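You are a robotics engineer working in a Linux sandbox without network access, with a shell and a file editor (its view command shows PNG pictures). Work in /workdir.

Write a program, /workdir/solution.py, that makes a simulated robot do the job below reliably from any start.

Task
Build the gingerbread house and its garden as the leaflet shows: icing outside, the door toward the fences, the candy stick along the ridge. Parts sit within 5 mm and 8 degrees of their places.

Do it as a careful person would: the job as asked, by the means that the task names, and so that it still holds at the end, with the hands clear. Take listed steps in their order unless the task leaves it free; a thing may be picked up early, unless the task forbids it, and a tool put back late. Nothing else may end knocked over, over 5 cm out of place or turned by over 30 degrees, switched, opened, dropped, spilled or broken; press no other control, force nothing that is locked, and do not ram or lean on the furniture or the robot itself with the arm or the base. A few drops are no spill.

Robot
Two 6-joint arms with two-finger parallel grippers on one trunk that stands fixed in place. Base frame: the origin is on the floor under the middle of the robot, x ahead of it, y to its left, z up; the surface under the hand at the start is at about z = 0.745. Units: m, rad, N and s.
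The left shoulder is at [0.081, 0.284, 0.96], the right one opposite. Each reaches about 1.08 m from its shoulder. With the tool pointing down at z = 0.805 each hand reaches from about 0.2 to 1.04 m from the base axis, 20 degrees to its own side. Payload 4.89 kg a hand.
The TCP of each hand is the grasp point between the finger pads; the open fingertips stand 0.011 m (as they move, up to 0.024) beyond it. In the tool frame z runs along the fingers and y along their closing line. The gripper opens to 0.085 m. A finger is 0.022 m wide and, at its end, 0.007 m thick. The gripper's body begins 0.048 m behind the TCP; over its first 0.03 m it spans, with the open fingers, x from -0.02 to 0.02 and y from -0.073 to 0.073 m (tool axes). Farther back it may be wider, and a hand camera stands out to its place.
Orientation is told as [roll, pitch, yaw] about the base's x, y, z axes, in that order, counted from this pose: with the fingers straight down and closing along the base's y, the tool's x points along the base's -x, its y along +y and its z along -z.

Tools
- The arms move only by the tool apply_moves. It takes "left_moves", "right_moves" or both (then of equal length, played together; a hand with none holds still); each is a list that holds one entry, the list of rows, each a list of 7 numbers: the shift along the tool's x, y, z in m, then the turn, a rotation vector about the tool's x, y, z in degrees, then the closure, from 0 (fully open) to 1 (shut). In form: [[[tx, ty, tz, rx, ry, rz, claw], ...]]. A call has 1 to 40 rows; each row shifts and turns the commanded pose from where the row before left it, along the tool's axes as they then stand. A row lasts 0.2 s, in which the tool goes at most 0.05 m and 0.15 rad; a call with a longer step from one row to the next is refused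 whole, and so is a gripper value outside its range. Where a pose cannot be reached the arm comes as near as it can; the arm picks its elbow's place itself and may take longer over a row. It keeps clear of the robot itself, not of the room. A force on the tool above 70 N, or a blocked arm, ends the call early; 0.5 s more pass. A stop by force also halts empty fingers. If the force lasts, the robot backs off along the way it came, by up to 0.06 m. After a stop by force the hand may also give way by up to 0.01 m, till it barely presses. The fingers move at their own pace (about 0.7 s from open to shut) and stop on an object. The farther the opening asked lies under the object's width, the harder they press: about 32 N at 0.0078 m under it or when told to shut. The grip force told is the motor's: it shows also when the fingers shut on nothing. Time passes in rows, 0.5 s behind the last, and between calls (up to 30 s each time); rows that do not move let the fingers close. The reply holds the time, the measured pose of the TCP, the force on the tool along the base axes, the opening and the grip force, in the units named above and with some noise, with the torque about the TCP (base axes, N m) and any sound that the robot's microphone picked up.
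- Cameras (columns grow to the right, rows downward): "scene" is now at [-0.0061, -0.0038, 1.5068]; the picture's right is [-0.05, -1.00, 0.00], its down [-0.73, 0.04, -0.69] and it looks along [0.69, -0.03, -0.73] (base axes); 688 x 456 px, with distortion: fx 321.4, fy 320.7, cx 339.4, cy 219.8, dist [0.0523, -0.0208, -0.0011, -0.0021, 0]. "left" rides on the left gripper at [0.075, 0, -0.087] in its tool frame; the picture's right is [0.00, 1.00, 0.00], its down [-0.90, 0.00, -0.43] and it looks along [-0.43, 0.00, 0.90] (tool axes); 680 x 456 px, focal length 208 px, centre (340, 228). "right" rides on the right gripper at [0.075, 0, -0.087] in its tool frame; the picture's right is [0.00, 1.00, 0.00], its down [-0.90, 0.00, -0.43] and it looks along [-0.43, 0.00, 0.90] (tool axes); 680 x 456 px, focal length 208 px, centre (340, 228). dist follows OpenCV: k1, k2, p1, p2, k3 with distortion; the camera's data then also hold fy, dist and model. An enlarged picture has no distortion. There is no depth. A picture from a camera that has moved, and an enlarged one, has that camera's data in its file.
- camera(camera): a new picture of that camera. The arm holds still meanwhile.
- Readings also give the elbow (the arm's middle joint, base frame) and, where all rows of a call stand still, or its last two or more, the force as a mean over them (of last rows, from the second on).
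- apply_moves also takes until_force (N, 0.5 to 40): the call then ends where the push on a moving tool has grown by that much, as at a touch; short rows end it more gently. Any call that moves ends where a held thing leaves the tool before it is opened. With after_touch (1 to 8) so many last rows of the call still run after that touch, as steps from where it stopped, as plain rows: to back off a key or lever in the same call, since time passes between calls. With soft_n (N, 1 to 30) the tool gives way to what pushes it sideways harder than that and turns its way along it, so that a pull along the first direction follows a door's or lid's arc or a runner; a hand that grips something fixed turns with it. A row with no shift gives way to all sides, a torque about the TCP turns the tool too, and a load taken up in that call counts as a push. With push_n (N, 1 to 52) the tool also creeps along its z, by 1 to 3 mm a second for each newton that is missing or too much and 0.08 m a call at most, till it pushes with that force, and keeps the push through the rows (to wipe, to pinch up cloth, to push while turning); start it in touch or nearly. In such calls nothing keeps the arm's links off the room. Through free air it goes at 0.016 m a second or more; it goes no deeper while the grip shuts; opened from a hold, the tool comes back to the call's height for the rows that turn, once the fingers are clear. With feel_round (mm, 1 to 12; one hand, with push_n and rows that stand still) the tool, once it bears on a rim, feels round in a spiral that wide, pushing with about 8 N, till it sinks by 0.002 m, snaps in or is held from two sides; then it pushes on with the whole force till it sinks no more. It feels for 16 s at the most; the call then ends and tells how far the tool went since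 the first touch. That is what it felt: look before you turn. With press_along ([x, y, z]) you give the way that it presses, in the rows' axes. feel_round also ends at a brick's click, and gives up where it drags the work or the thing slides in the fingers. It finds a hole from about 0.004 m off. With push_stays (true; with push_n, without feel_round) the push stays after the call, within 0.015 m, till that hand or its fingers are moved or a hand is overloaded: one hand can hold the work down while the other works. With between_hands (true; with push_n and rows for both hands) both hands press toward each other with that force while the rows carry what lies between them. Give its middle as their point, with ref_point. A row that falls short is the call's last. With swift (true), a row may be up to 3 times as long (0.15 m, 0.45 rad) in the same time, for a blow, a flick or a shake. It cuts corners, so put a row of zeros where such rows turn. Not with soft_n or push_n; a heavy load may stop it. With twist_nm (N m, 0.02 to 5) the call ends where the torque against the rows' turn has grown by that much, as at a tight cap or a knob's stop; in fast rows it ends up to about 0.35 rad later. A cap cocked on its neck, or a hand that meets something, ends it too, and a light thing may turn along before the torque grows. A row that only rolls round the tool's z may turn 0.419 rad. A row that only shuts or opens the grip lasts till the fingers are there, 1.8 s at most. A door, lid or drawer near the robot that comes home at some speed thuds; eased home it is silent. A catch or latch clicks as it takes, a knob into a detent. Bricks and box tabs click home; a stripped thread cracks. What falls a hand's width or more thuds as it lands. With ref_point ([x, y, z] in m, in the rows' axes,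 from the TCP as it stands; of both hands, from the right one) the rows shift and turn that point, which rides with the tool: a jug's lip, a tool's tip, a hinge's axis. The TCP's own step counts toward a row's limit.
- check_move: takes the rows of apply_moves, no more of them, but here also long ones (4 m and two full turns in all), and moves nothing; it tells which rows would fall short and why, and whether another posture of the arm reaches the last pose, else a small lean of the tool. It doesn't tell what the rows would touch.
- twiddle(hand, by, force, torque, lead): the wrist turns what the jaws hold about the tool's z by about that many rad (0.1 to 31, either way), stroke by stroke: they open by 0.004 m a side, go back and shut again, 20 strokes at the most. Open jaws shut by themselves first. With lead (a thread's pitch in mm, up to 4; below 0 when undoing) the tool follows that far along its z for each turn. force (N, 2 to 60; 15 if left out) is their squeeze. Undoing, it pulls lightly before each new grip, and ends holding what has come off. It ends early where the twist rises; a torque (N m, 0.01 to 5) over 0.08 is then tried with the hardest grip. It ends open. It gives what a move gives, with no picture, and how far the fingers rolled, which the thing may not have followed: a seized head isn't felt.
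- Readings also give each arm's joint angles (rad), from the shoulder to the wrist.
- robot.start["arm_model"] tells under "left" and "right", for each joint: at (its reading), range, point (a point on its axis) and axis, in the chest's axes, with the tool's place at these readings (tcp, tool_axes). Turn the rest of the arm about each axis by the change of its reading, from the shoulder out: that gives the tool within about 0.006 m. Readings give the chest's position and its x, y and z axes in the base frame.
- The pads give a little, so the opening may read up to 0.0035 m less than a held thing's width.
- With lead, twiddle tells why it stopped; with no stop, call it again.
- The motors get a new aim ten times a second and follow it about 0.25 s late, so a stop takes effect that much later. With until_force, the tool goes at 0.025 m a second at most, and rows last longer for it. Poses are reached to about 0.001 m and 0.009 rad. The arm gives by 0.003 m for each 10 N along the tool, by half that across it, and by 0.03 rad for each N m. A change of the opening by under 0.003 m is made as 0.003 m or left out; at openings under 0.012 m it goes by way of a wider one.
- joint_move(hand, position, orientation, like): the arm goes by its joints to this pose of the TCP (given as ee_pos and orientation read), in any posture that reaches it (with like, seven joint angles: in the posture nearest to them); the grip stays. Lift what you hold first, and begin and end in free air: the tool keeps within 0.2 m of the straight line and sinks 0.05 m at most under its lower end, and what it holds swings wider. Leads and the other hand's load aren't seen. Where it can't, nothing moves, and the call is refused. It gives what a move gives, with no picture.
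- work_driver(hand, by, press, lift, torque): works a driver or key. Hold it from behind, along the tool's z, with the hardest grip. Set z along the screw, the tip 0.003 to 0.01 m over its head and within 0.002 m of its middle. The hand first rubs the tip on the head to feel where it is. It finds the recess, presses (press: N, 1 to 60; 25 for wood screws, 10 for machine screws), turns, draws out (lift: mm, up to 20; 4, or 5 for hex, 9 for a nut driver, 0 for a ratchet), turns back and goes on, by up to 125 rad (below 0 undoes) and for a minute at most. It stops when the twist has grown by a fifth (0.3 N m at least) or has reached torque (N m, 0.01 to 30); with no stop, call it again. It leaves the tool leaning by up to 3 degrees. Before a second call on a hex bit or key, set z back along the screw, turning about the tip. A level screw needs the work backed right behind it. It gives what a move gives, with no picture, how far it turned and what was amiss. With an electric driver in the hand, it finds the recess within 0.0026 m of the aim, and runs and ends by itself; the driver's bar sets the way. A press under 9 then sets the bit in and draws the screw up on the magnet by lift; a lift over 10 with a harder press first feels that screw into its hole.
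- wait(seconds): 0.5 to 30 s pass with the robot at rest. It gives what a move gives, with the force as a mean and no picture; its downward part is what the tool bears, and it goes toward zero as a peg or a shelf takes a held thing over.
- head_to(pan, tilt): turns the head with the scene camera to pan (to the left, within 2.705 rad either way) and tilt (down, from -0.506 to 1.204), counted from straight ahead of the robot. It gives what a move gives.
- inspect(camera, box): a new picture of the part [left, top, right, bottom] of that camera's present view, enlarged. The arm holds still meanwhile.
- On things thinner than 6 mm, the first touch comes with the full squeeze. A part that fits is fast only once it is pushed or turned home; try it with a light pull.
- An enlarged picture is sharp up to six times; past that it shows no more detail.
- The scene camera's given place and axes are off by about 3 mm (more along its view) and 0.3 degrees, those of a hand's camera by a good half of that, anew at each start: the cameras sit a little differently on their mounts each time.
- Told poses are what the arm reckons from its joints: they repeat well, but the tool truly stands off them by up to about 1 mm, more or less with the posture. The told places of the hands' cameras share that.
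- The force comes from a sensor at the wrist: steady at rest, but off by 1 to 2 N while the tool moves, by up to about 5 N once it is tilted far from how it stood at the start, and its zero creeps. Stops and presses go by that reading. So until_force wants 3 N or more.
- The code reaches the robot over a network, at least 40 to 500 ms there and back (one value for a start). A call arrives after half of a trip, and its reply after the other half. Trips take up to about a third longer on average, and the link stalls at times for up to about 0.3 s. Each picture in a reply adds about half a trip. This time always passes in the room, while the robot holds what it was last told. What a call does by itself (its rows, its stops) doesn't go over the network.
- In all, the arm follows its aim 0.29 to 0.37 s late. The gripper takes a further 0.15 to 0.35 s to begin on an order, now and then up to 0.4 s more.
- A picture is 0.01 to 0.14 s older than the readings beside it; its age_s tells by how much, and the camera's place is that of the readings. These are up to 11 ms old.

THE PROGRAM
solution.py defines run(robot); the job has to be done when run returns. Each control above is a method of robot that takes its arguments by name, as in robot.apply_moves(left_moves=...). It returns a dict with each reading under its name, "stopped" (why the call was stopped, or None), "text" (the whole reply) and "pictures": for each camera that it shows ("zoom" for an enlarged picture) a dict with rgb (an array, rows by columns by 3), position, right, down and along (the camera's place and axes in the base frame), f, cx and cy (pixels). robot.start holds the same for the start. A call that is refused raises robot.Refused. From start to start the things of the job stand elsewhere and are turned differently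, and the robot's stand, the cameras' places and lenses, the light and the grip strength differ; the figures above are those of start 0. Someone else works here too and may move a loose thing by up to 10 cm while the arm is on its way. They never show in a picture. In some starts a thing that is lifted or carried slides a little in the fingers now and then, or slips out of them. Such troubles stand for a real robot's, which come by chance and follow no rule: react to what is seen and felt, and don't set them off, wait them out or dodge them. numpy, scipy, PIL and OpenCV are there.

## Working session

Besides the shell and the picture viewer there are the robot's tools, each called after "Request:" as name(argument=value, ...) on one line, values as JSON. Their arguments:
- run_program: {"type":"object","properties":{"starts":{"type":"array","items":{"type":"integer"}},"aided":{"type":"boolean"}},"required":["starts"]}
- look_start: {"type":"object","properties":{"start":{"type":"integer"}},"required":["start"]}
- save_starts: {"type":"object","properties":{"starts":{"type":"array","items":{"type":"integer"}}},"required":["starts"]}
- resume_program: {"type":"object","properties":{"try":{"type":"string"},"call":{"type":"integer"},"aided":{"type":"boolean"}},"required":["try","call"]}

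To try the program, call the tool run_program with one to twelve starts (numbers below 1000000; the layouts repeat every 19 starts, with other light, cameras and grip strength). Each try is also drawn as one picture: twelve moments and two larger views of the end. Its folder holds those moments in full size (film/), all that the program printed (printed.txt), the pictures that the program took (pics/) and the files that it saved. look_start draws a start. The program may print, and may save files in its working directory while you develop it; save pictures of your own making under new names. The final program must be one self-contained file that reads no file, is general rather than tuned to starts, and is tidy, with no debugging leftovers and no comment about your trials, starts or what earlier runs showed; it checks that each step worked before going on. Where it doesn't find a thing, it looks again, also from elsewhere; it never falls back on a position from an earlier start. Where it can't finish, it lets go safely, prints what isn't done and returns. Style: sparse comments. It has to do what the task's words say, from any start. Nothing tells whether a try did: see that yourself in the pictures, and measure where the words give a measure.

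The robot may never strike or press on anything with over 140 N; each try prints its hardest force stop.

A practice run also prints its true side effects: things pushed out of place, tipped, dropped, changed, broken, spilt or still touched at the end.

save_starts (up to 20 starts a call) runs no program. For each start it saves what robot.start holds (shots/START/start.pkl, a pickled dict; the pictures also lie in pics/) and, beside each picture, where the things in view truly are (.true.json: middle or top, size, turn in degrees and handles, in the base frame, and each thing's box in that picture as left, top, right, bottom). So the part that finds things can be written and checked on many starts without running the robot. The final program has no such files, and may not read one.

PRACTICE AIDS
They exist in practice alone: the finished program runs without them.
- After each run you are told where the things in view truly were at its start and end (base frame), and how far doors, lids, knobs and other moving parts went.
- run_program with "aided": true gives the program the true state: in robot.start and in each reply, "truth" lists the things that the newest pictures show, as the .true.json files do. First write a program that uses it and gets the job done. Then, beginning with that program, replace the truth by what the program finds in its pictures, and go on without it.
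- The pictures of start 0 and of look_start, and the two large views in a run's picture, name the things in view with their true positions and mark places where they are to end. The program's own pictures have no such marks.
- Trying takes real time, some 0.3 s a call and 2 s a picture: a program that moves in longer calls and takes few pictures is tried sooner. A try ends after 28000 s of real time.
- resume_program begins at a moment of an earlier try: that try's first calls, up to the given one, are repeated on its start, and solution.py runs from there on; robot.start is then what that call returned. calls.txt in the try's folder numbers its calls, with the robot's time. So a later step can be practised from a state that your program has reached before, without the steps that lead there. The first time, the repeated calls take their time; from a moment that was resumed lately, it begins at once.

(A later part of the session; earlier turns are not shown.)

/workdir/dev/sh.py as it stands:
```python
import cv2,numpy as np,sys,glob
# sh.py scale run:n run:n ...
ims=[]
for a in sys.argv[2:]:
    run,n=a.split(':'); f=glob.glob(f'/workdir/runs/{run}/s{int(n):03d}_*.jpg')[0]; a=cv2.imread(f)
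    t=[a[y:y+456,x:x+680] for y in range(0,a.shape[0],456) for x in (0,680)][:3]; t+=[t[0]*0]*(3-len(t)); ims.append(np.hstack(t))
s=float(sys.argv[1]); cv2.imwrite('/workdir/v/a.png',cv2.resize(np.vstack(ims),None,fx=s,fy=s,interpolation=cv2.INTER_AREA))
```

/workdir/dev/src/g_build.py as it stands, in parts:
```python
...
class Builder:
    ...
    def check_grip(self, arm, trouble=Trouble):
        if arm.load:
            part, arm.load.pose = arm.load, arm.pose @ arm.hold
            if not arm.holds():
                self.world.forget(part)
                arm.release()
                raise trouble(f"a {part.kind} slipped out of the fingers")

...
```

```bash
cd /workdir; sed -n 336,380p runs/026_start14/log.txt | cut -c1-200; grep -n -E "PLAN gable" runs/026_start16/log.txt
```

```text
PLAN gable left 10.1 [-67.08 22.53 59.02 -90. 127.28 -90. ] 0.019 0.019 to rest [-50. 35. 0. 0. 0. 0.] lean [33, 60]
    #151 352.3 r [490.8 -439.5 1099.9] F [-0.6 0.1 -0.6] w 15.5 g 0.1   
    #152 355.9 l [734.5 175.4 905.2] F [2.2 -1.8 2.8] w 19.5 g 0.1   
  board [0.07 0.97 0.09 0.05 -0.07 -0.09] 0.9 1729 [-1.28 -0.63 0.01 0.06] [-0.33 1.82 0.01 -0.03]
fetch gable [811.59 145.47 752.59 73.65 -36.53 -54.71] 0.75 0.95 645
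    #156 361.8 l [734.8 176. 816.2] F [2.9 -2.1 2.6] w 19.5 g 0.1 {'until_force': 6}  
  board [-0.06 0.17 0. 0.05 -0.02 -0.01] 0.88 1454 [-0.8 -0.62 0.02 0.03] [-0.78 2.16 0.03 0.01]
fetch gable [811.93 145.66 752.82 73.68 -36.63 -54.75] 0.7 0.95 627
    #160 365.2 l [735.3 175.5 800.5] F [2.87 -2.39 3.26] w 19.5 g 0.0 {'until_force': 5}  
    #161 367.7 l [734.3 174.6 794.2] F [3.04 -2.49 3.69] w 19.5 g 0.0 {'until_force': 4}  
    #162 369.2 l [734.3 174.5 794.2] F [3.06 -2.55 3.64] w 7.6 g 0.9   
    #163 371.0 l [734.3 174.6 794.2] F [3.07 -2.58 3.67] w 11.2 g 0.2   
    #164 372.5 l [734.4 174.6 794.3] F [3.15 -2.49 3.72] w 6.9 g 27.6   
hold [-0.07 -0.13 0.44 0.06 0.11 0.04]
    #165 374.4 l [734.2 174. 810.3] F [3.6 -2.6 1.7] w 5.9 g 27.3   
    #166 379.6 l [709.2 262.7 842. ] F [-3.9 1.6 -2. ] w 5.9 g 26.5   
  board [0.01 -0.49 0.06 -0.06 0.02 -0.06] 0.94 1698 [-1.42 -0.84 -0.02 0.08] [-0.48 1.28 0. -0.06]
     try [0.62 1.43 0.17 0.45 -0.18 -0.46] 0.38 0.83 632
     try [0.66 1.54 0.18 0.5 -0.22 -0.52] 0.39 0.83 632
     try [0.63 1.6 0.25 0.56 -0.23 -0.52] 0.39 0.83 633
sight gable [0.62 1.43 0.17 0.45 -0.18 -0.46] 0.38 0.83  
    #170 383.3 l [709. 261.9 937.1] F [-3.1 0.7 -2.6] w 5.9 g 26.8   
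  board [-0.14 -0.09 -0.17 -0.01 0.05 0. ] 0.95 1732 [-1.71 -0.73 -0.03 0.09] [-0.32 0.39 -0.06 -0.09]
     try [0.05 1.13 -0.51 0.38 0.29 -0.77] 0.36 0.82 684
     try [0.6 0.96 -0.16 0.28 -0.12 -1.13] 0.37 0.83 684
     try [0.8 0.9 -0.07 0.24 -0.26 -1.16] 0.37 0.83 683
sight gable [0.05 1.13 -0.51 0.38 0.29 -0.77] 0.36 0.82  high
    #174 391.7 l [708.5 262.4 825.8] F [-3.3 1.1 -2. ] w 5.9 g 27.1 {'until_force': 6}  
  board [0.36 0.05 0.13 0.01 -0.05 -0.03] 0.94 1673 [-1.42 -0.46 -0.01 0.09] [-0.99 1.34 0. -0.05]
     try [0.03 1.78 -0.26 0.45 0.3 -0.14] 0.39 0.83 612
     try [-0.1 2.14 -0.28 0.69 0.36 -0.19] 0.39 0.83 611
     try [1.39 -3.02 -2. 2.34 0.31 0.67] 0.34 0.73 642
sight gable [0.03 1.78 -0.26 0.45 0.3 -0.14] 0.39 0.83  
    #178 394.9 l [708.6 262.4 823.9] F [-3.22 1.4 -1.73] w 5.9 g 26.7 {'until_force': 4}  
over (0, 0) [-0.87 -0.22 13.15 0.13 0.33 -0.09]
    #179 397.6 l [708.9 261.2 816.4] F [-4.77 1.45 -1.57] w 5.9 g 27.3 {'until_force': 3}  
    #180 400.1 l [708.8 260.4 810. ] F [-3.54 1.64 -0.5 ] w 5.9 g 26.9 {'until_force': 5}  
down [1.39 -0.08 -0.43 0.03 0.1 -0.06]
    #181 401.6 l [708.8 260.3 810.1] F [-3.71 1.36 -1.25] w 18.8 g 0.0   
    #182 404.0 l [709. 302.9 852.9] F [-4.1 0.8 -2.1] w 18.8 g 0.0   
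  board [-0.01 0.07 -0.05 -0.02 -0. 0.03] 0.95 1806 [-1.54 -0.95 -0.03 0.09] [-1. 1.73 0.03 -0.04]
     try [3.59 1.25 0.45 -0.04 -2.94 0.82] 0.37 0.86 506
     try [2.35 1.2 -2.91 2.93 -1.26 -2.18] 0.41 0.92 487
placed gable [2.38 1.15 -2.84 2.95 -1.26 -2.21] 0.41 0.92
TROUBLE a gable did not stay where it was put
78:PLAN gable left 0.0 [0. 0. 92.25 0. 180. 0. ] 0.024 0.016 to FINAL [0. -12.5 -2. 0. 0. 0. ] lean [0, 0]
126:PLAN gable left 0.0 [0. 0. 92.25 0. 180. 0. ] 0.024 0.016 to FINAL [0. 82.5 -2. 0. 0. 180. ] lean [0, 0]
314:PLAN gable left 10.1 [-67.08 -22.53 59.02 -97.98 69.28 -0. ] 0.019 0.019 to rest [-50. 100. 0. 0. 0. 0.] lean [33, 60]
371:PLAN gable left 0.0 [0. 0. 92.25 0. 180. 0. ] 0.024 0.016 to FINAL [0. 82.5 -2. 0. 0. 180. ] lean [0, 0]
```

```bash
cd /workdir; sed -n 314,370p runs/026_start16/log.txt | cut -c1-160 | grep -E "#|sight|hold"; for r in runs/02[0-6]*; do grep -A12 -E "^fetch (gable|side|tree|man|fence)" $r/log.txt | grep -E "w [5-8]\.[0-9] g" | awk '{for(i=1;i<=NF;i++) if($i=="w") printf "%s/%s ", $(i+1), $(i+3)}' | cut -c1-500; echo; done
```

```text
    #149 255.8 r [490.4 -439.4 1100.5] F [0.1 0.1 1. ] w 23.6 g 0.2   
    #150 260.6 l [702.7 148.5 908.5] F [0. 0.4 -0.2] w 18.8 g 0.0   
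    #154 265.7 l [703.7 148.9 824.7] F [1.1 0.6 -0.2] w 18.8 g 0.0 {'until_force': 6}  
    #158 267.2 l [703. 149.8 824. ] F [0.5 0.6 -0.6] w 18.8 g 0.0 {'until_force': 5}  
    #159 269.7 l [706. 154.9 795.1] F [0.47 0.29 0.43] w 18.8 g 0.1 {'until_force': 5}  
    #160 272.1 l [706.1 156.8 787.9] F [0.26 0.03 0.21] w 18.8 g 0.1 {'until_force': 4}  
    #161 273.4 l [706.1 156.8 788. ] F [0.12 0.04 0.13] w 7.6 g 0.2   
    #162 275.0 l [706.1 156.8 788. ] F [0.16 0.02 0.14] w 10.4 g 0.1   
    #163 276.5 l [706.1 156.8 787.9] F [0.1 0.03 0.11] w 7.6 g 2.3   
    #164 278.1 l [706.1 156.8 787.9] F [0.12 0.06 0.08] w 11.2 g 0.0   
    #165 279.2 l [706. 155.9 788.1] F [0.42 0.01 0.45] w 7.2 g 15.7   
hold [0.39 -1.02 0.56 -0.15 -0. 0.2 ]
    #166 281.0 l [706.3 155.9 804.2] F [0.8 0.2 -0.5] w 7.2 g 15.1   
    #167 287.4 l [799.5 444.6 842.6] F [1.2 1.1 -1.2] w 7.2 g 15.0   
sight gable [-0.01 -0.63 0.68 1.42 -0.49 -1.87] 0.48 0.9 SLID 
    #171 290.5 l [801.9 443.7 937.8] F [1.1 0.8 -1.3] w 7.2 g 15.3   
sight gable [0.16 -0.74 0.1 2.24 0.11 -1.91] 0.47 0.89 SLID high
    #175 296.9 l [801.2 443.4 827.3] F [0.6 0.7 -0.6] w 7.2 g 15.1 {'until_force': 6}  
sight gable [-0.02 0.32 0.05 -0.21 0.13 0. ] 0.47 0.91  
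    #179 299.3 l [802.1 442.5 823.2] F [0.68 0.53 -0.96] w 7.2 g 15.5 {'until_force': 4}  
    #180 301.7 l [802.4 443.4 817.7] F [1.72 0.77 -0.82] w 7.2 g 15.9 {'until_force': 3}  
    #181 304.0 l [801.8 443.2 809.9] F [1.81 1.19 0.62] w 7.2 g 15.5 {'until_force': 5}  
    #182 305.4 l [801.7 443.2 809.9] F [1.53 0.94 -0.26] w 19.2 g 0.1   
    #183 307.7 l [799.2 486.4 851.7] F [1.3 0.7 -1. ] w 19.2 g 0.1   
    #187 312.4 l [777.6 152.3 971.2] F [-0.7 1.1 -0.2] w 19.2 g 0.0   
    #189 316.2 l [489.2 440.1 1098.5] F [0.5 1. -0.5] w 19.2 g 0.0   
    #191 319.9 l [790.1 237.3 887.5] F [-0.1 0.5 -0.1] w 19.2 g 0.1   
    #193 326.2 l [776.3 126.9 890.1] F [0.3 0.8 -0.2] w 19.2 g 0.1   
7.2/0.1 6.8/8.2 6.8/1.1 6.8/7.3 6.8/0.4 6.8/5.0 8.8/0.1 6.4/17.8 6.8/5.2 6.8/0.4 6.8/1.1 6.8/5.3 6.4/16.6 6.8/5.1 6.8/0.0 6.8/4.8 6.4/18.7 

7.3/0.1 6.5/21.8 6.7/1.7 6.7/11.0 8.1/0.0 6.7/7.5 8.4/0.0 6.5/21.4 6.5/22.0 6.7/1.8 6.7/2.7 6.5/22.4 6.5/23.1 6.5/23.6 6.7/1.8 6.5/21.3 6.5/24.0 

7.2/0.0 6.8/1.8 6.8/1.2 6.8/1.7 7.6/0.0 6.8/3.7 6.8/4.0 6.8/3.5 7.2/0.0 6.8/1.5 6.8/2.5 6.8/2.9 6.8/3.0 7.2/0.1 6.8/1.1 6.8/2.3 6.8/2.8 6.8/2.3 7.6/0.0 6.8/1.1 6.8/2.9 6.8/3.1 6.8/2.8 8.0/0.1 6.8/2.5 6.8/2.6 6.8/2.6 7.6/0.0 6.8/5.2 6.8/4.7 6.8/4.8 

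7.1/0.1 6.9/1.3 6.9/3.7 6.9/3.3 6.9/3.5 7.1/0.1 6.9/1.3 6.9/2.7 6.9/2.8 6.9/3.2 7.1/0.2 6.9/1.3 6.9/3.1 6.9/3.4 6.9/3.3 7.1/0.1 6.9/1.1 6.9/3.0 6.9/3.0 6.9/3.3 7.1/0.0 6.9/1.4 6.9/2.9 6.9/3.5 6.9/3.5 6.9/3.1 6.9/4.0 6.9/3.8 6.9/3.9 7.6/0.0 7.1/0.4 6.9/3.0 6.9/2.2 6.9/2.2 

6.7/1.7 6.7/3.9 6.7/3.2 6.7/3.4 7.0/0.1 6.7/0.9 6.7/3.4 6.7/3.1 6.7/3.2 7.0/0.1 6.7/1.1 6.7/3.2 6.7/2.6 6.7/2.6 7.0/0.0 6.7/0.8 6.7/2.5 6.7/2.5 6.7/2.8 7.0/0.0 6.7/1.2 6.7/3.0 6.7/3.4 6.7/3.0 7.8/0.1 6.7/4.3 6.7/4.1 6.7/4.0 7.0/0.1 6.7/0.0 6.7/2.9 6.7/2.6 6.7/2.4 6.7/2.1 6.7/4.1 6.7/3.4 6.7/4.3 7.8/0.0 6.7/3.3 6.7/3.3 6.7/3.9 

7.3/0.0 6.7/1.0 6.7/2.2 6.7/2.2 6.7/2.8 7.6/0.1 7.3/0.5 6.7/1.3 6.7/1.8 6.7/2.8 6.7/2.7 7.3/0.0 6.7/0.5 6.7/1.6 6.7/2.7 6.7/2.5 6.7/3.0 7.3/0.1 6.7/1.1 6.7/1.5 6.7/2.4 6.7/3.1 6.7/2.7 7.3/0.1 6.7/0.9 6.7/2.5 6.7/2.4 6.7/2.4 7.6/0.0 6.7/3.1 6.7/3.0 6.7/3.4 7.6/0.0 6.7/0.8 6.7/2.3 6.7/1.8 6.7/2.0 6.7/2.0 

7.2/0.1 6.8/1.0 6.8/1.9 6.8/1.8 6.8/1.8 7.5/0.1 6.8/1.9 6.8/2.1 6.8/2.4 7.5/0.0 7.2/0.5 6.8/0.9 6.8/2.1 6.8/2.4 6.8/2.1 7.5/0.0 6.8/0.9 6.8/1.8 6.8/1.9 6.8/2.3 7.5/0.1 6.8/0.5 6.8/1.0 6.8/1.6 6.8/1.9 7.5/0.1 6.8/2.3 6.8/2.5 6.8/2.8 7.5/0.0 6.8/0.5 6.8/1.8 6.8/1.8 6.8/2.0 

7.0/0.9 6.7/2.4 6.7/2.3 6.7/2.2 7.7/0.1 7.0/0.4 6.7/1.3 6.7/2.7 6.7/2.9 6.7/2.8 7.7/0.1 6.1/19.7 6.1/20.2 6.1/19.7 8.0/0.1 6.7/2.3 6.7/1.6 6.7/2.8 7.7/0.2 6.7/4.3 6.7/4.1 6.7/4.3 7.0/0.1 6.7/0.1 6.7/2.7 6.7/2.7 6.7/2.7 7.7/0.2 6.7/3.8 6.7/4.0 6.7/4.0 6.7/3.9 7.0/0.7 6.7/1.6 6.7/3.0 6.7/3.2 6.7/2.8 8.0/0.0 6.7/2.1 6.7/2.3 6.7/2.3 

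7.2/0.0 6.7/1.9 6.7/1.7 6.7/1.6 7.7/0.0 6.7/1.9 6.7/2.5 6.7/1.9 7.7/0.3 6.7/4.5 6.7/5.0 6.7/4.5 7.7/1.7 5.5/25.3 5.5/25.1 5.5/24.8 

7.2/0.1 6.8/2.0 6.8/2.8 6.8/2.4 7.2/0.0 6.8/0.1 6.8/2.4 6.8/3.2 6.8/2.6 7.2/0.1 6.8/0.4 6.8/2.8 6.8/3.0 6.8/3.0 7.6/0.0 6.8/5.1 6.8/4.3 6.8/4.5 7.2/0.1 6.8/0.6 6.8/3.5 6.8/3.4 6.8/3.1 6.8/3.5 6.8/4.3 6.8/4.5 6.8/4.9 7.2/0.1 7.2/0.7 6.8/3.4 6.8/3.7 6.8/3.1 

7.2/0.1 6.7/1.4 6.7/2.9 6.7/3.3 6.7/3.2 7.2/0.0 6.7/0.5 6.7/2.4 6.7/2.9 6.7/2.0 7.2/0.2 6.7/0.3 6.7/1.7 6.7/3.2 6.7/3.3 6.7/3.4 7.2/0.0 7.2/0.8 6.7/2.7 6.7/2.0 6.7/1.9 7.2/0.0 6.7/0.2 6.7/2.3 6.7/2.5 6.7/2.3 7.5/0.1 6.7/4.0 6.7/4.0 6.7/3.6 7.5/0.0 7.2/0.3 6.7/2.0 6.7/1.7 6.7/1.9 7.5/0.1 6.7/3.1 6.7/3.3 6.7/2.8 8.1/0.0 6.7/2.4 6.7/2.0 6.7/2.2 

6.7/0.3 6.7/2.1 6.7/1.7 6.7/2.8 7.6/0.1 7.3/0.4 6.7/2.1 6.7/2.5 6.7/2.2 7.6/0.1 6.7/0.1 6.7/2.1 6.7/2.0 6.7/1.8 7.3/0.1 6.7/1.7 6.7/3.3 6.7/3.4 6.7/2.8 7.6/0.1 6.7/0.3 6.7/2.3 6.7/2.7 6.7/2.5 8.1/0.0 6.7/2.8 6.7/2.7 6.7/2.7 6.7/2.5 

7.1/0.0 6.9/1.7 6.9/3.2 6.9/3.3 6.9/3.3 6.9/0.4 6.9/1.9 6.9/1.8 6.9/2.7 7.6/0.1 6.9/0.4 6.9/2.3 6.9/1.9 6.9/2.1 7.6/0.1 6.9/0.3 6.9/1.7 6.9/3.4 6.9/3.1 6.9/3.1 7.6/0.2 6.9/4.6 6.9/4.2 6.9/4.3 7.1/0.1 6.9/0.9 6.9/2.2 6.9/2.7 6.9/2.5 8.0/0.1 6.9/2.3 6.9/2.0 6.9/2.4 7.1/0.0 6.9/0.5 6.9/2.3 6.9/2.9 6.9/2.6 

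6.6/1.1 6.6/1.7 6.6/1.9 6.6/2.2 6.6/2.4 7.4/0.1 7.0/2.4 6.6/3.3 6.6/2.5 7.4/0.0 6.6/2.7 6.6/2.4 6.6/2.7 7.4/0.6 7.0/2.7 6.6/2.9 6.6/2.8 7.4/0.1 6.2/15.6 6.2/16.2 6.2/15.4 8.2/0.0 6.6/1.9 6.6/1.5 6.6/1.8 7.4/0.2 6.6/1.7 6.6/2.2 6.6/2.2 6.6/1.9 

7.2/0.0 6.7/2.0 6.7/1.8 6.7/1.7 7.7/0.1 6.7/1.8 6.7/2.4 6.7/1.8 7.7/0.0 6.7/4.7 6.7/4.9 6.7/4.9 7.7/0.0 6.7/3.9 6.7/3.8 6.7/3.6 6.7/2.6 6.7/3.4 6.7/4.1 6.7/3.0 6.7/1.2 6.7/3.4 6.7/3.2 6.7/3.1 7.7/0.1 6.7/3.2 6.7/2.9 6.7/3.2 

6.7/0.3 6.7/2.5 6.7/2.5 6.7/2.4 7.6/0.0 6.7/0.3 6.7/1.8 6.7/1.9 6.7/1.8 7.6/0.1 6.7/0.3 6.7/2.0 6.7/2.0 6.7/2.0 7.3/0.1 6.7/1.7 6.7/3.4 6.7/2.8 6.7/3.0 7.3/0.1 6.7/0.5 6.7/2.7 6.7/2.7 6.7/2.4 8.1/0.2 6.7/2.5 6.7/2.4 6.7/2.8 6.7/2.5 7.6/0.1 7.3/0.0 6.7/2.7 6.7/2.2 6.7/2.4 7.6/0.0 6.7/2.9 6.7/2.7 6.7/2.6 6.7/2.7 7.3/0.1 6.7/0.3 6.7/2.9 6.7/2.2 6.7/2.9 6.7/2.6 

7.1/1.3 6.7/1.7 6.7/3.2 6.7/3.6 6.7/3.2 7.1/0.1 6.7/1.8 6.7/1.0 6.7/1.2 

6.9/1.6 6.9/3.9 6.9/3.3 6.9/3.9 7.3/0.1 6.9/2.0 6.9/1.7 6.9/2.4 

7.6/0.0 7.2/0.4 6.4/15.8 6.4/16.8 6.4/16.6 8.0/0.0 6.8/1.7 6.8/2.2 6.8/2.1 6.8/1.8 

7.1/0.0 6.8/1.0 6.8/1.8 6.8/2.0 6.8/1.4 7.7/0.1 6.8/1.8 6.8/2.2 6.8/1.8 7.7/0.0 6.8/1.6 6.8/1.9 6.8/2.4 6.8/1.9 7.7/0.0 6.5/15.9 6.5/16.2 6.5/15.5 

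7.1/1.2 6.7/2.4 6.7/2.1 6.7/2.7 7.6/0.0 7.1/0.5 6.7/2.2 6.7/2.1 6.7/2.1 

6.9/1.8 6.9/3.4 6.9/4.1 6.9/3.6 7.3/0.1 6.9/1.9 6.9/1.8 6.9/2.1 7.6/0.9 6.9/27.6 5.9/27.3 5.9/26.5 

7.6/0.0 7.2/0.3 6.8/1.7 6.8/1.5 6.8/2.0 7.2/0.1 6.8/0.0 6.8/1.4 6.8/2.4 6.8/2.3 6.8/2.4 7.6/0.2 7.6/2.3 7.2/15.7 7.2/15.1 7.2/15.0 6.8/0.4 6.8/1.7 6.8/2.3 6.8/1.8 6.8/2.4 7.6/0.1 6.8/1.2 6.8/2.5 6.8/1.7 6.8/2.2 7.6/0.0 6.4/15.3 6.4/15.1 6.4/15.1 8.0/0.1 6.8/1.5 6.8/1.9 6.8/2.7 6.8/2.5 7.6/0.0 6.8/14.2 6.4/14.5 6.4/14.8 8.0/0.0 6.8/2.2 6.8/2.3 6.8/1.7 

7.1/0.0 6.8/1.1 6.8/2.4 6.8/1.9 6.8/1.7 7.7/0.0 6.8/2.0 6.8/2.3 6.8/2.5 7.7/0.0 6.8/1.6 6.8/2.5 6.8/2.0 6.8/2.4 7.7/0.1 6.8/0.4 6.8/0.8 6.8/2.3 6.8/2.4 6.8/2.5 7.7/0.0 6.8/16.3 6.8/16.4 6.8/16.7 6.8/1.5 6.8/2.4 6.8/2.2 6.8/1.6 7.7/0.0 6.8/3.3 6.8/3.1 6.8/3.4 7.7/0.0 6.8/1.6 6.8/2.5 6.8/2.4 6.8/1.7 7.1/0.1 6.8/0.4 6.8/1.9 6.8/1.3 6.8/1.1 
```

```bash
cd /workdir; for r in runs/0[0-2]*; do n=$(grep -c SABOT $r/log.txt 2>/dev/null); echo "$r sab=$n $(grep -E "TROUBLE.*slipped" $r/log.txt 2>/dev/null | sed 's/TROUBLE a //; s/ slipped out of the fingers//' | tr '\n' ' ') | slid $(grep -c SLID $r/log.txt 2>/dev/null) | plans $(grep -c -E '^PLAN' $r/log.txt 2>/dev/null)"; done | grep -v "plans 0" | grep -v "plans $"
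```

```text
runs/011_start5 sab=0  | slid 0 | plans 9
runs/014_start0 sab=0  | slid 0 | plans 8
runs/014_start1 sab=0  | slid 0 | plans 8
runs/014_start5 sab=0  | slid 0 | plans 8
runs/015_start0 sab=0  | slid 0 | plans 8
runs/015_start1 sab=0  | slid 0 | plans 1
runs/015_start3 sab=0  | slid 0 | plans 8
runs/015_start5 sab=0  | slid 0 | plans 1
runs/017_start0 sab=0 side  | slid 3 | plans 6
runs/017_start3 sab=0  | slid 2 | plans 6
runs/017_start4 sab=0  | slid 1 | plans 6
runs/017_start5 sab=0  | slid 4 | plans 5
runs/021_start0 sab=0  | slid 13 | plans 18
runs/021_start3 sab=0  | slid 3 | plans 14
runs/021_start4 sab=0 roof  | slid 1 | plans 17
runs/021_start5 sab=0  | slid 2 | plans 14
runs/022_start1 sab=0 lollipop  | slid 6 | plans 14
runs/022_start10 sab=0 roof  | slid 7 | plans 17
runs/022_start6 sab=0  | slid 6 | plans 5
runs/022_start7 sab=0 lollipop  | slid 3 | plans 13
runs/022_start8 sab=0  | slid 9 | plans 15
runs/022_start9 sab=0  | slid 5 | plans 12
runs/024_start6 sab=0  | slid 14 | plans 15
runs/024_start9 sab=0  | slid 4 | plans 16
runs/025_start13 sab=1 gable  | slid 0 | plans 2
runs/025_start14 sab=1 gable  | slid 0 | plans 2
runs/025_start16 sab=1 gable  | slid 0 | plans 2
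runs/025_start17 sab=1 roof  | slid 6 | plans 6
runs/026_start13 sab=1 gable  | slid 0 | plans 2
runs/026_start14 sab=1 gable  | slid 0 | plans 7
runs/026_start16 sab=3 gable side candy  | slid 8 | plans 15
runs/026_start17 sab=2 roof candy  | slid 13 | plans 18
```

```bash
cd /workdir; cat runs/024_start9/printed.txt; ls runs/024_start9 | grep -v -E "^s[0-9]|^w[0-9]"; tail -3 runs/024_start9/calls.txt | cut -c1-300; python3 dev/sh.py 0.7 026_start13:90 026_start13:103
```

```text
Looking again: there is no room for the fingers.
calls.pkl
calls.txt
film
film.png
log.txt
pics
printed.txt
solution.py
566 956.7 s inspect
567 957.0 s inspect
568 957.3 s inspect
```

View /workdir/v/a.png

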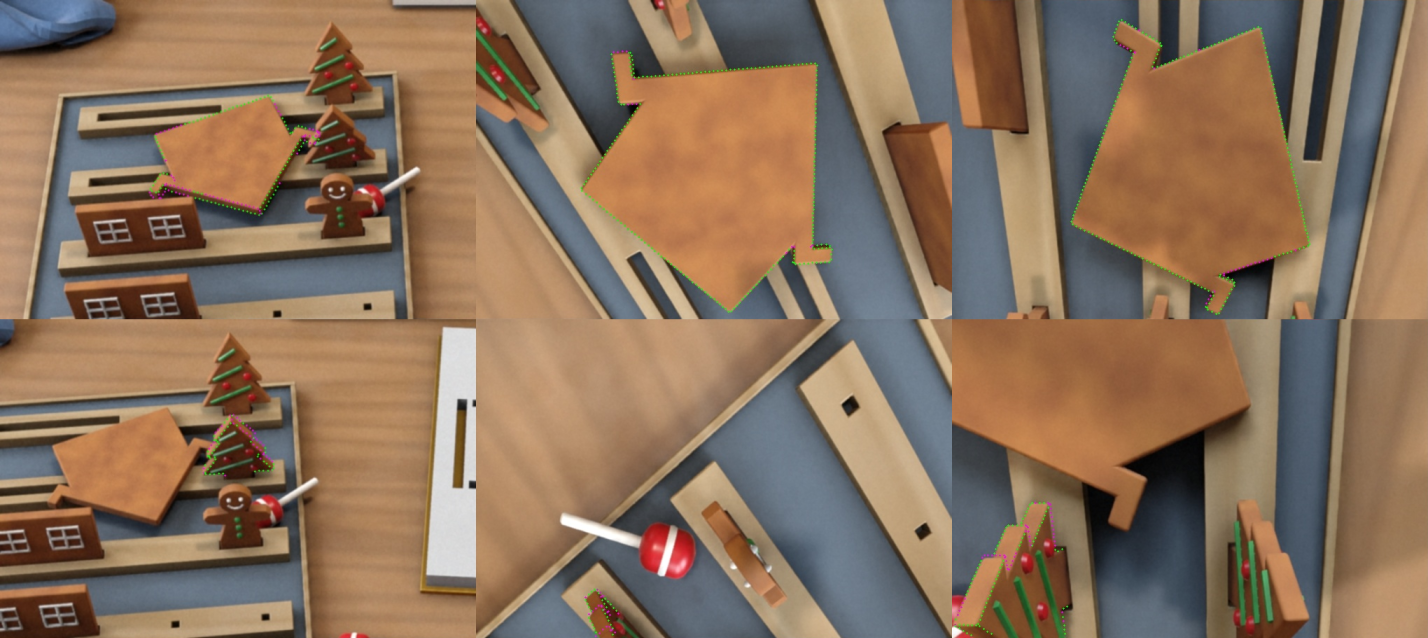

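```bash
cd /workdir; for r in 017_start0 021_start4 022_start1 022_start10 022_start7; do echo == $r; grep -B14 -m1 -E "TROUBLE.*slipped" runs/$r/log.txt | grep -E "#|hold|PLAN|sight" | tail -7 | cut -c1-230; done
```

```text
== 017_start0
PLAN side left 0.0 [0.28 0. 57.26 0. 179.83 -0. ] 0.024 0.016 to [-41.5 35. -2. 0. 0. -90. ] lean [0, 0]
    #138 287.8 l [791.1 -14.3 934.8] F [-0.1 -0.1 -0.9] w 5.6 g 30.2   
sight side [2.48 0.14 -12.86 0.15 -5.13 0.14] 0.43 1.0 SLID
    #142 295.4 l [473.8 474.8 1100.4] F [0.5 0. -0.2] w 0.0 g 26.1  stopped in row 21 (left hand): the held thing left the tool ['heard']
    #143 297.1 l [473.8 474.8 1100.5] F [0.7 -0.7 -0.3] w 16.0 g 0.0   
== 021_start4
    #173 288.2 r [696.9 -378.9 790.1] F [0.16 -0.08 0.09] w 28.1 g 0.2 {'until_force': 5}  
    #174 290.6 r [696.9 -378.3 782. ] F [0.58 -0.6 0.32] w 28.1 g 0.1 {'until_force': 4}  
    #175 292.0 r [696.9 -378.2 782.5] F [0.44 -0.24 1.25] w 15.2 g 10.6   
hold [0.17 0.46 -0.22 -0.11 -0.42 0.33]
    #176 293.8 r [696.9 -378.5 798.1] F [-0.2 -0.3 -1.2] w 15.2 g 10.4   
    #177 295.8 r [695.5 -375.8 911.4] F [0.3 -0.4 -0.5] w 11.1 g 0.1  stopped in row 7 (right hand): the held thing left the tool ['heard']
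    #179 298.5 r [695.5 -375.9 911.3] F [0.32 -0.47 -0.42] w 23.3 g 0.0   
== 022_start1
    #381 612.3 r [551.4 -26.5 773.7] F [-3.63 0.31 0.54] w 19.6 g 11.7   
hold [-0.5 0.29 -0.2 0.16 0.22 0.08]
    #382 614.1 r [551.8 -26.6 790.4] F [-3. -0.8 -0.6] w 19.6 g 11.5   
    #383 621.3 r [645.1 -179.6 939. ] F [-3.9 -1.2 -1.7] w 19.6 g 11.7   
sight lollipop [0.45 -1.41 -0.17 -1.06 0.19 -0.11] 0.76 0.84 
    #387 624.5 r [645.2 -177.3 901.2] F [-3.5 -1.1 -1.8] w 14.8 g 0.1 {'until_force': 6} stopped in row 2 (right hand): the held thing left the tool ['heard']
    #389 627.0 r [645.2 -177.3 901.4] F [-3.64 -1. -1.45] w 30.0 g 0.1   
== 022_start10
    #170 271.9 r [695.7 -266. 791.3] F [-0.03 -0.28 0.21] w 28.2 g 0.1 {'until_force': 5}  
    #171 274.3 r [695.8 -266. 785.2] F [-0.23 -0.34 0.09] w 28.2 g 0.0 {'until_force': 4}  
    #172 275.7 r [695.8 -266. 785.3] F [-0.19 -0.32 0.15] w 14.4 g 9.6   
hold [0.02 -0.18 0.7 0.07 0.26 0.19]
    #173 277.5 r [695.6 -266. 800.8] F [-0.1 -0.3 -0.5] w 14.4 g 10.2   
    #174 279.0 r [695.5 -265.7 879.6] F [-0.2 -0.5 0.1] w 10.9 g 0.0  stopped in row 5 (right hand): the held thing left the tool 
    #176 281.5 r [695.5 -265.8 879.6] F [-0.3 -0.34 -0.09] w 22.7 g 0.0   
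== 022_start7
    #408 800.5 l [704.6 121.8 786.5] F [1.92 0.01 0.61] w 33.5 g 0.1 {'until_force': 5}  
    #409 803.1 l [704.8 120.6 779.9] F [1.9 0.03 0.88] w 33.5 g 0.1 {'until_force': 4}  
    #410 805.4 l [704.8 120.7 780. ] F [2.03 0.19 0.86] w 18.8 g 17.8   
hold [0.19 0.25 0.49 0.05 0.16 -0.38]
    #411 807.5 l [704.7 120.6 795.7] F [1.7 -0.1 0.1] w 18.8 g 18.5   
    #412 813.5 l [680.2 -27.9 941.5] F [-0.4 -2.3 0.2] w 14.4 g 0.1  stopped in row 25 (left hand): the held thing left the tool ['heard']
    #414 816.7 l [680.2 -27.9 941.5] F [-0.11 -2.3 -0.08] w 29.6 g 0.1   
```

```bash
cd /workdir; grep -n -E "^(PLAN|TROUBLE|SAB|study|icing|  rethink|placed|loose side)" runs/026_start16/log.txt | sed -n '1,200p' | awk -F: '$1>380 && $1<900' | cut -c1-170
```

```text
416:placed gable [0.05 -0.13 -0.57 -0.1 0.06 0.23] 0.88 0.95
417:PLAN side left 0.0 [0. 0. 57.25 0. 180. 0. ] 0.024 0.016 to FINAL [41.5 35. -2. 0. 0. 90. ] lean [0, 0]
455:placed side [-0.35 -0.05 0.44 0.03 -0.14 0.3 ] 0.69 0.94
456:PLAN side left 0.0 [0. 0. 57.25 0. 180. 0. ] 0.024 0.016 to FINAL [-41.5 35. -2. 0. 0. -90. ] lean [0, 0]
471:SABOTAGE side 14 18 [711.06 91.71 840.03]
474:TROUBLE a side slipped out of the fingers
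512:loose side brown [492.91 -434.78 755. ] [479.9 -433.85 774.8 ] [-0.64 0.18 0.75] 0.75 1.0 56
530:  rethink tree 0.21 0.7 -> 0.5 0.83 [17.02 -6.69 78.27 -171.08 15.07 6.72]
531:study tree [757.02 253.66 786.52] [-0.01 0.32 0.95] 0.5 0.83 420 [0.24 0.13 0.36 0.3 0.47 0.48]
542:  rethink tree 0.31 0.5 -> 0.53 1.0 [28.97 4.8 67.33 -178.73 -2.31 19.55]
543:study tree [705.38 90.89 808.77] [-0.94 -0.22 0.26] 0.53 1.0 203 [1.24 0.14 0.82 0.3 1.82 0.59]
556:  rethink side 0.14 0.02 -> 0.24 0.29 [-14.61 -7.23 4.58 -47.47 15.97 5.14]
557:study side [495.65 -426.49 775.12] [0.14 0.01 0.99] 0.24 0.29 597 [0.62 0.34 0.74 0.26 1.37 0.37]
563:loose side brown [707.79 95.24 771. ] [712.22 94.34 787.84] [-0.08 0.26 -0.96] 0.8 0.94 82
569:  rethink side 0.58 0.34 -> 0.8 0.92 [-2.01 6.78 54.43 0.09 179.59 -11.38]
570:study side [710.4 92.76 789.11] [0.01 -0. -1. ] 0.8 0.92 235 [0.31 0.12 0.42 0.15 0.55 0.2 ]
571:icing side -4 2021 0.0 0 0 False
572:PLAN side left 0.0 [0. 0. 57.25 0. 180. 0. ] 0.024 0.016 to FINAL [-41.5 35. -2. 0. 0. -90. ] lean [1, 0]
632:placed side [-0.04 0.29 0.4 -0.3 -0.39 0.03] 0.83 0.95
633:icing side 4 1460 0.052 1 0 28.6
639:  rethink side 0.65 0.99 -> 0.61 0.9 [-0.57 1.31 65.3 177.96 -0.15 1.34]
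640:study side [729.55 24.6 778.4 ] [0.01 -0.02 1. ] 0.65 0.99 124 [0.31 0.39 0.87 0.7 0.72 0.34]
641:PLAN side left 0.0 [0. 0. 57.25 0. 180. 0. ] 0.024 0.016 to FINAL [-41.5 35. -2. 0. 0. -90. ] lean [1, 0]
678:placed side [0.54 -0.01 0.44 0.1 -0.05 0.14] 0.78 0.95
682:study roof [757.92 -324.5 761.08] [0.02 -0. 1. ] 0.75 0.91 1040 [0.09 0.11 0.13 0.19 0.26 0.05]
686:study roof [759.23 -219.59 761.31] [0.02 0. 1. ] 0.78 0.89 1024 [0.09 0.11 0.14 0.19 0.27 0.05]
687:PLAN roof right 1.7 [0. 0. 32.97 127.28 127.28 0. ] 0.028 0.023 to FINAL [26.87 36.5 74.13 68.88 0. 166.3 ] lean [1, 45]
721:placed roof [-0.37 -0.27 0.03 0.19 0.14 0.19] 0.68 0.87
722:PLAN roof right 3.4 [-3.12 0. 34.99 0. 165. 0. ] 0.028 0.023 to FINAL [-26.87 36.5 74.13 -68.88 0. 166.3 ] lean [15, 30]
746:TROUBLE there is no free way for the arm
796:  rethink tree 0.16 0.29 -> 0.13 0.58 [35.46 -23.83 8.15 -67.22 27.77 154.62]
797:study tree [626.55 -429.9 776.75] [-0.57 -0.07 -0.82] 0.13 0.58 552 [0.57 0.35 0.88 0.48 1.1 0.91]
812:  rethink tree 0.21 0.67 -> 0.31 0.84 [-3.7 2.26 74.14 2.99 -172.39 2.11]
813:study tree [752.91 250.1 797.29] [-0.03 0.35 0.94] 0.31 0.84 487 [0.25 0.12 0.35 0.27 0.53 0.33]
828:  rethink tree 0.27 0.53 -> 0.44 0.89 [-35.45 8.32 30.85 123.96 -4.78 106.37]
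829:study tree [755.11 251.34 788.57] [0. 0.33 0.94] 0.44 0.89 468 [0.36 0.13 0.22 0.21 0.56 0.39]
846:icing roof -4 5183 0.297 82 5 -7.0
850:study roof [785.25 -250.2 763.13] [-0.01 -0. 1. ] 0.73 0.88 1058 [0.09 0.11 0.16 0.21 0.28 0.05]
851:PLAN roof right 3.4 [3.12 0. 34.99 -0. -165. -0. ] 0.028 0.023 to FINAL [-26.87 36.5 74.13 0. -45. -0. ] lean [15, 30]
890:placed roof [0.12 0.37 -0.32 0.21 -0.07 0.03] 0.62 0.93
891:PLAN candy right 0.6 [0.01 0. 21.3 127.27 -127.27 -0.03] 0.024 0.02 to FINAL [0. 35. 107.5 0. 0. 180. ] lean [0, 0]
```

```bash
cd /workdir; grep -h "^icing side" runs/02[1-6]*/log.txt | awk '{print $3, $5}' | sort -k2 -n | uniq | tr '\n' ';' | cut -c1-1200; echo; grep -h "^icing gable" runs/02[4-6]*/log.txt | awk '{print $3, $5,$6,$7}' | sort -k2 -n | uniq | tr '\n' ';'; echo;  grep -h "^icing roof" runs/02[4-6]*/log.txt | awk '{print $3, $5}' | sort -k2 -n | uniq | tr '\n' ';'; sed -n 630,633p runs/026_start16/log.txt | cut -c1-100; ls runs/026_start16 | grep -E "s3[0-9][0-9].*side"
```

```text
-4 0.0;4 0.052;-4 0.271;-4 0.285;-4 0.292;-4 0.293;-4 0.296;-4 0.299;-4 0.302;-4 0.303;-4 0.305;-4 0.308;-4 0.309;-4 0.31;-4 0.311;-4 0.312;-4 0.313;-4 0.314;-4 0.315;-4 0.316;-4 0.317;-4 0.318;-4 0.319;-4 0.32;-4 0.321;-4 0.322;-4 0.323;-4 0.324;-4 0.325;-4 0.326;-4 0.327;-4 0.328;-4 0.329;-4 0.33;-4 0.333;-4 0.335;-4 0.337;-4 0.339;-4 0.34;-4 0.341;-4 0.343;-4 0.344;-4 0.346;-4 0.348;

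4 0.0 0 0;4 0.0 0 2;4 0.145 0 15;4 0.177 0 34;-4 0.189 61 0;-4 0.189 63 0;-4 0.19 123 0;-4 0.19 135 0;-4 0.19 71 0;-4 0.191 52 0;-4 0.191 70 0;-4 0.192 72 0;-4 0.193 64 0;-4 0.195 173 0;-4 0.196 161 0;-4 0.203 70 0;-4 0.211 0 15;-4 0.212 59 0;-4 0.214 59 0;-4 0.215 0 15;-4 0.219 110 0;-4 0.221 132 0;-4 0.223 109 0;-4 0.226 0 17;-4 0.226 96 0;-4 0.229 163 0;-4 0.23 0 17;-4 0.231 0 17;-4 0.231 0 34;-4 0.232 89 0;-4 0.234 0 35;-4 0.236 0 14;-4 0.237 0 14;-4 0.237 0 39;-4 0.243 0 40;-4 0.244 0 16;-4 0.246 0 16;-4 0.249 0 42;-4 0.25 0 21;-4 0.253 0 21;-4 0.263 0 36;-4 0.271 0 21;-4 0.272 0 21;-4 0.283 0 17;-4 0.336 0 19;-4 0.337 0 16;-4 0.338 0 16;-4 0.34 0 15;
4 0.193;-4 0.205;-4 0.237;-4 0.239;-4 0.246;-4 0.254;-4 0.255;-4 0.256;-4 0.258;-4 0.259;-4 0.264;-4 0.266;-4 0.268;-4 0.27;-4 0.273;-4 0.277;-4 0.278;-4 0.297;     try [-0.21 -0.03 0.55 -0.26 -0.4 0.09] 0.83 0.95 188
     try [-0.34 -0.58 0.76 -0.86 -0.47 0.08] 0.84 0.96 188
placed side [-0.04 0.29 0.4 -0.3 -0.39 0.03] 0.83 0.95
icing side 4 1460 0.052 1 0 28.6
s314_study_side.jpg
s323_study_side.jpg
s327_fetch_side.jpg
s331_fetch_side.jpg
s343_sight_side.jpg
s347_sight_side.jpg
s353_sight_side.jpg
s358_sight_side.jpg
s362_sight_side.jpg
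s370_placed_side.jpg
s376_study_side.jpg
s380_fetch_side.jpg
s384_fetch_side.jpg
s394_sight_side.jpg
s398_sight_side.jpg
```

```bash
cd /workdir; ls runs/024_start9 | grep tree; python3 - <<'E'
import cv2,numpy as np,glob
fs=sorted(glob.glob('/workdir/runs/024_start9/s*_fetch_tree.jpg'))[1:2]+sorted(glob.glob('/workdir/runs/024_start9/s*_sight_tree.jpg'))[:1]
ims=[]
for f in fs:
    a=cv2.imread(f); t=[a[y:y+456,x:x+680] for y in range(0,a.shape[0],456) for x in (0,680)][:3]; ims.append(np.hstack(t))
cv2.imwrite('/workdir/v/a.png',np.vstack(ims))
E
```

```text
s268_fetch_tree.jpg
s272_fetch_tree.jpg
s284_sight_tree.jpg
s288_sight_tree.jpg
s297_placed_tree.jpg
s302_fetch_tree.jpg
s306_fetch_tree.jpg
s317_sight_tree.jpg
s321_sight_tree.jpg
s330_placed_tree.jpg
```

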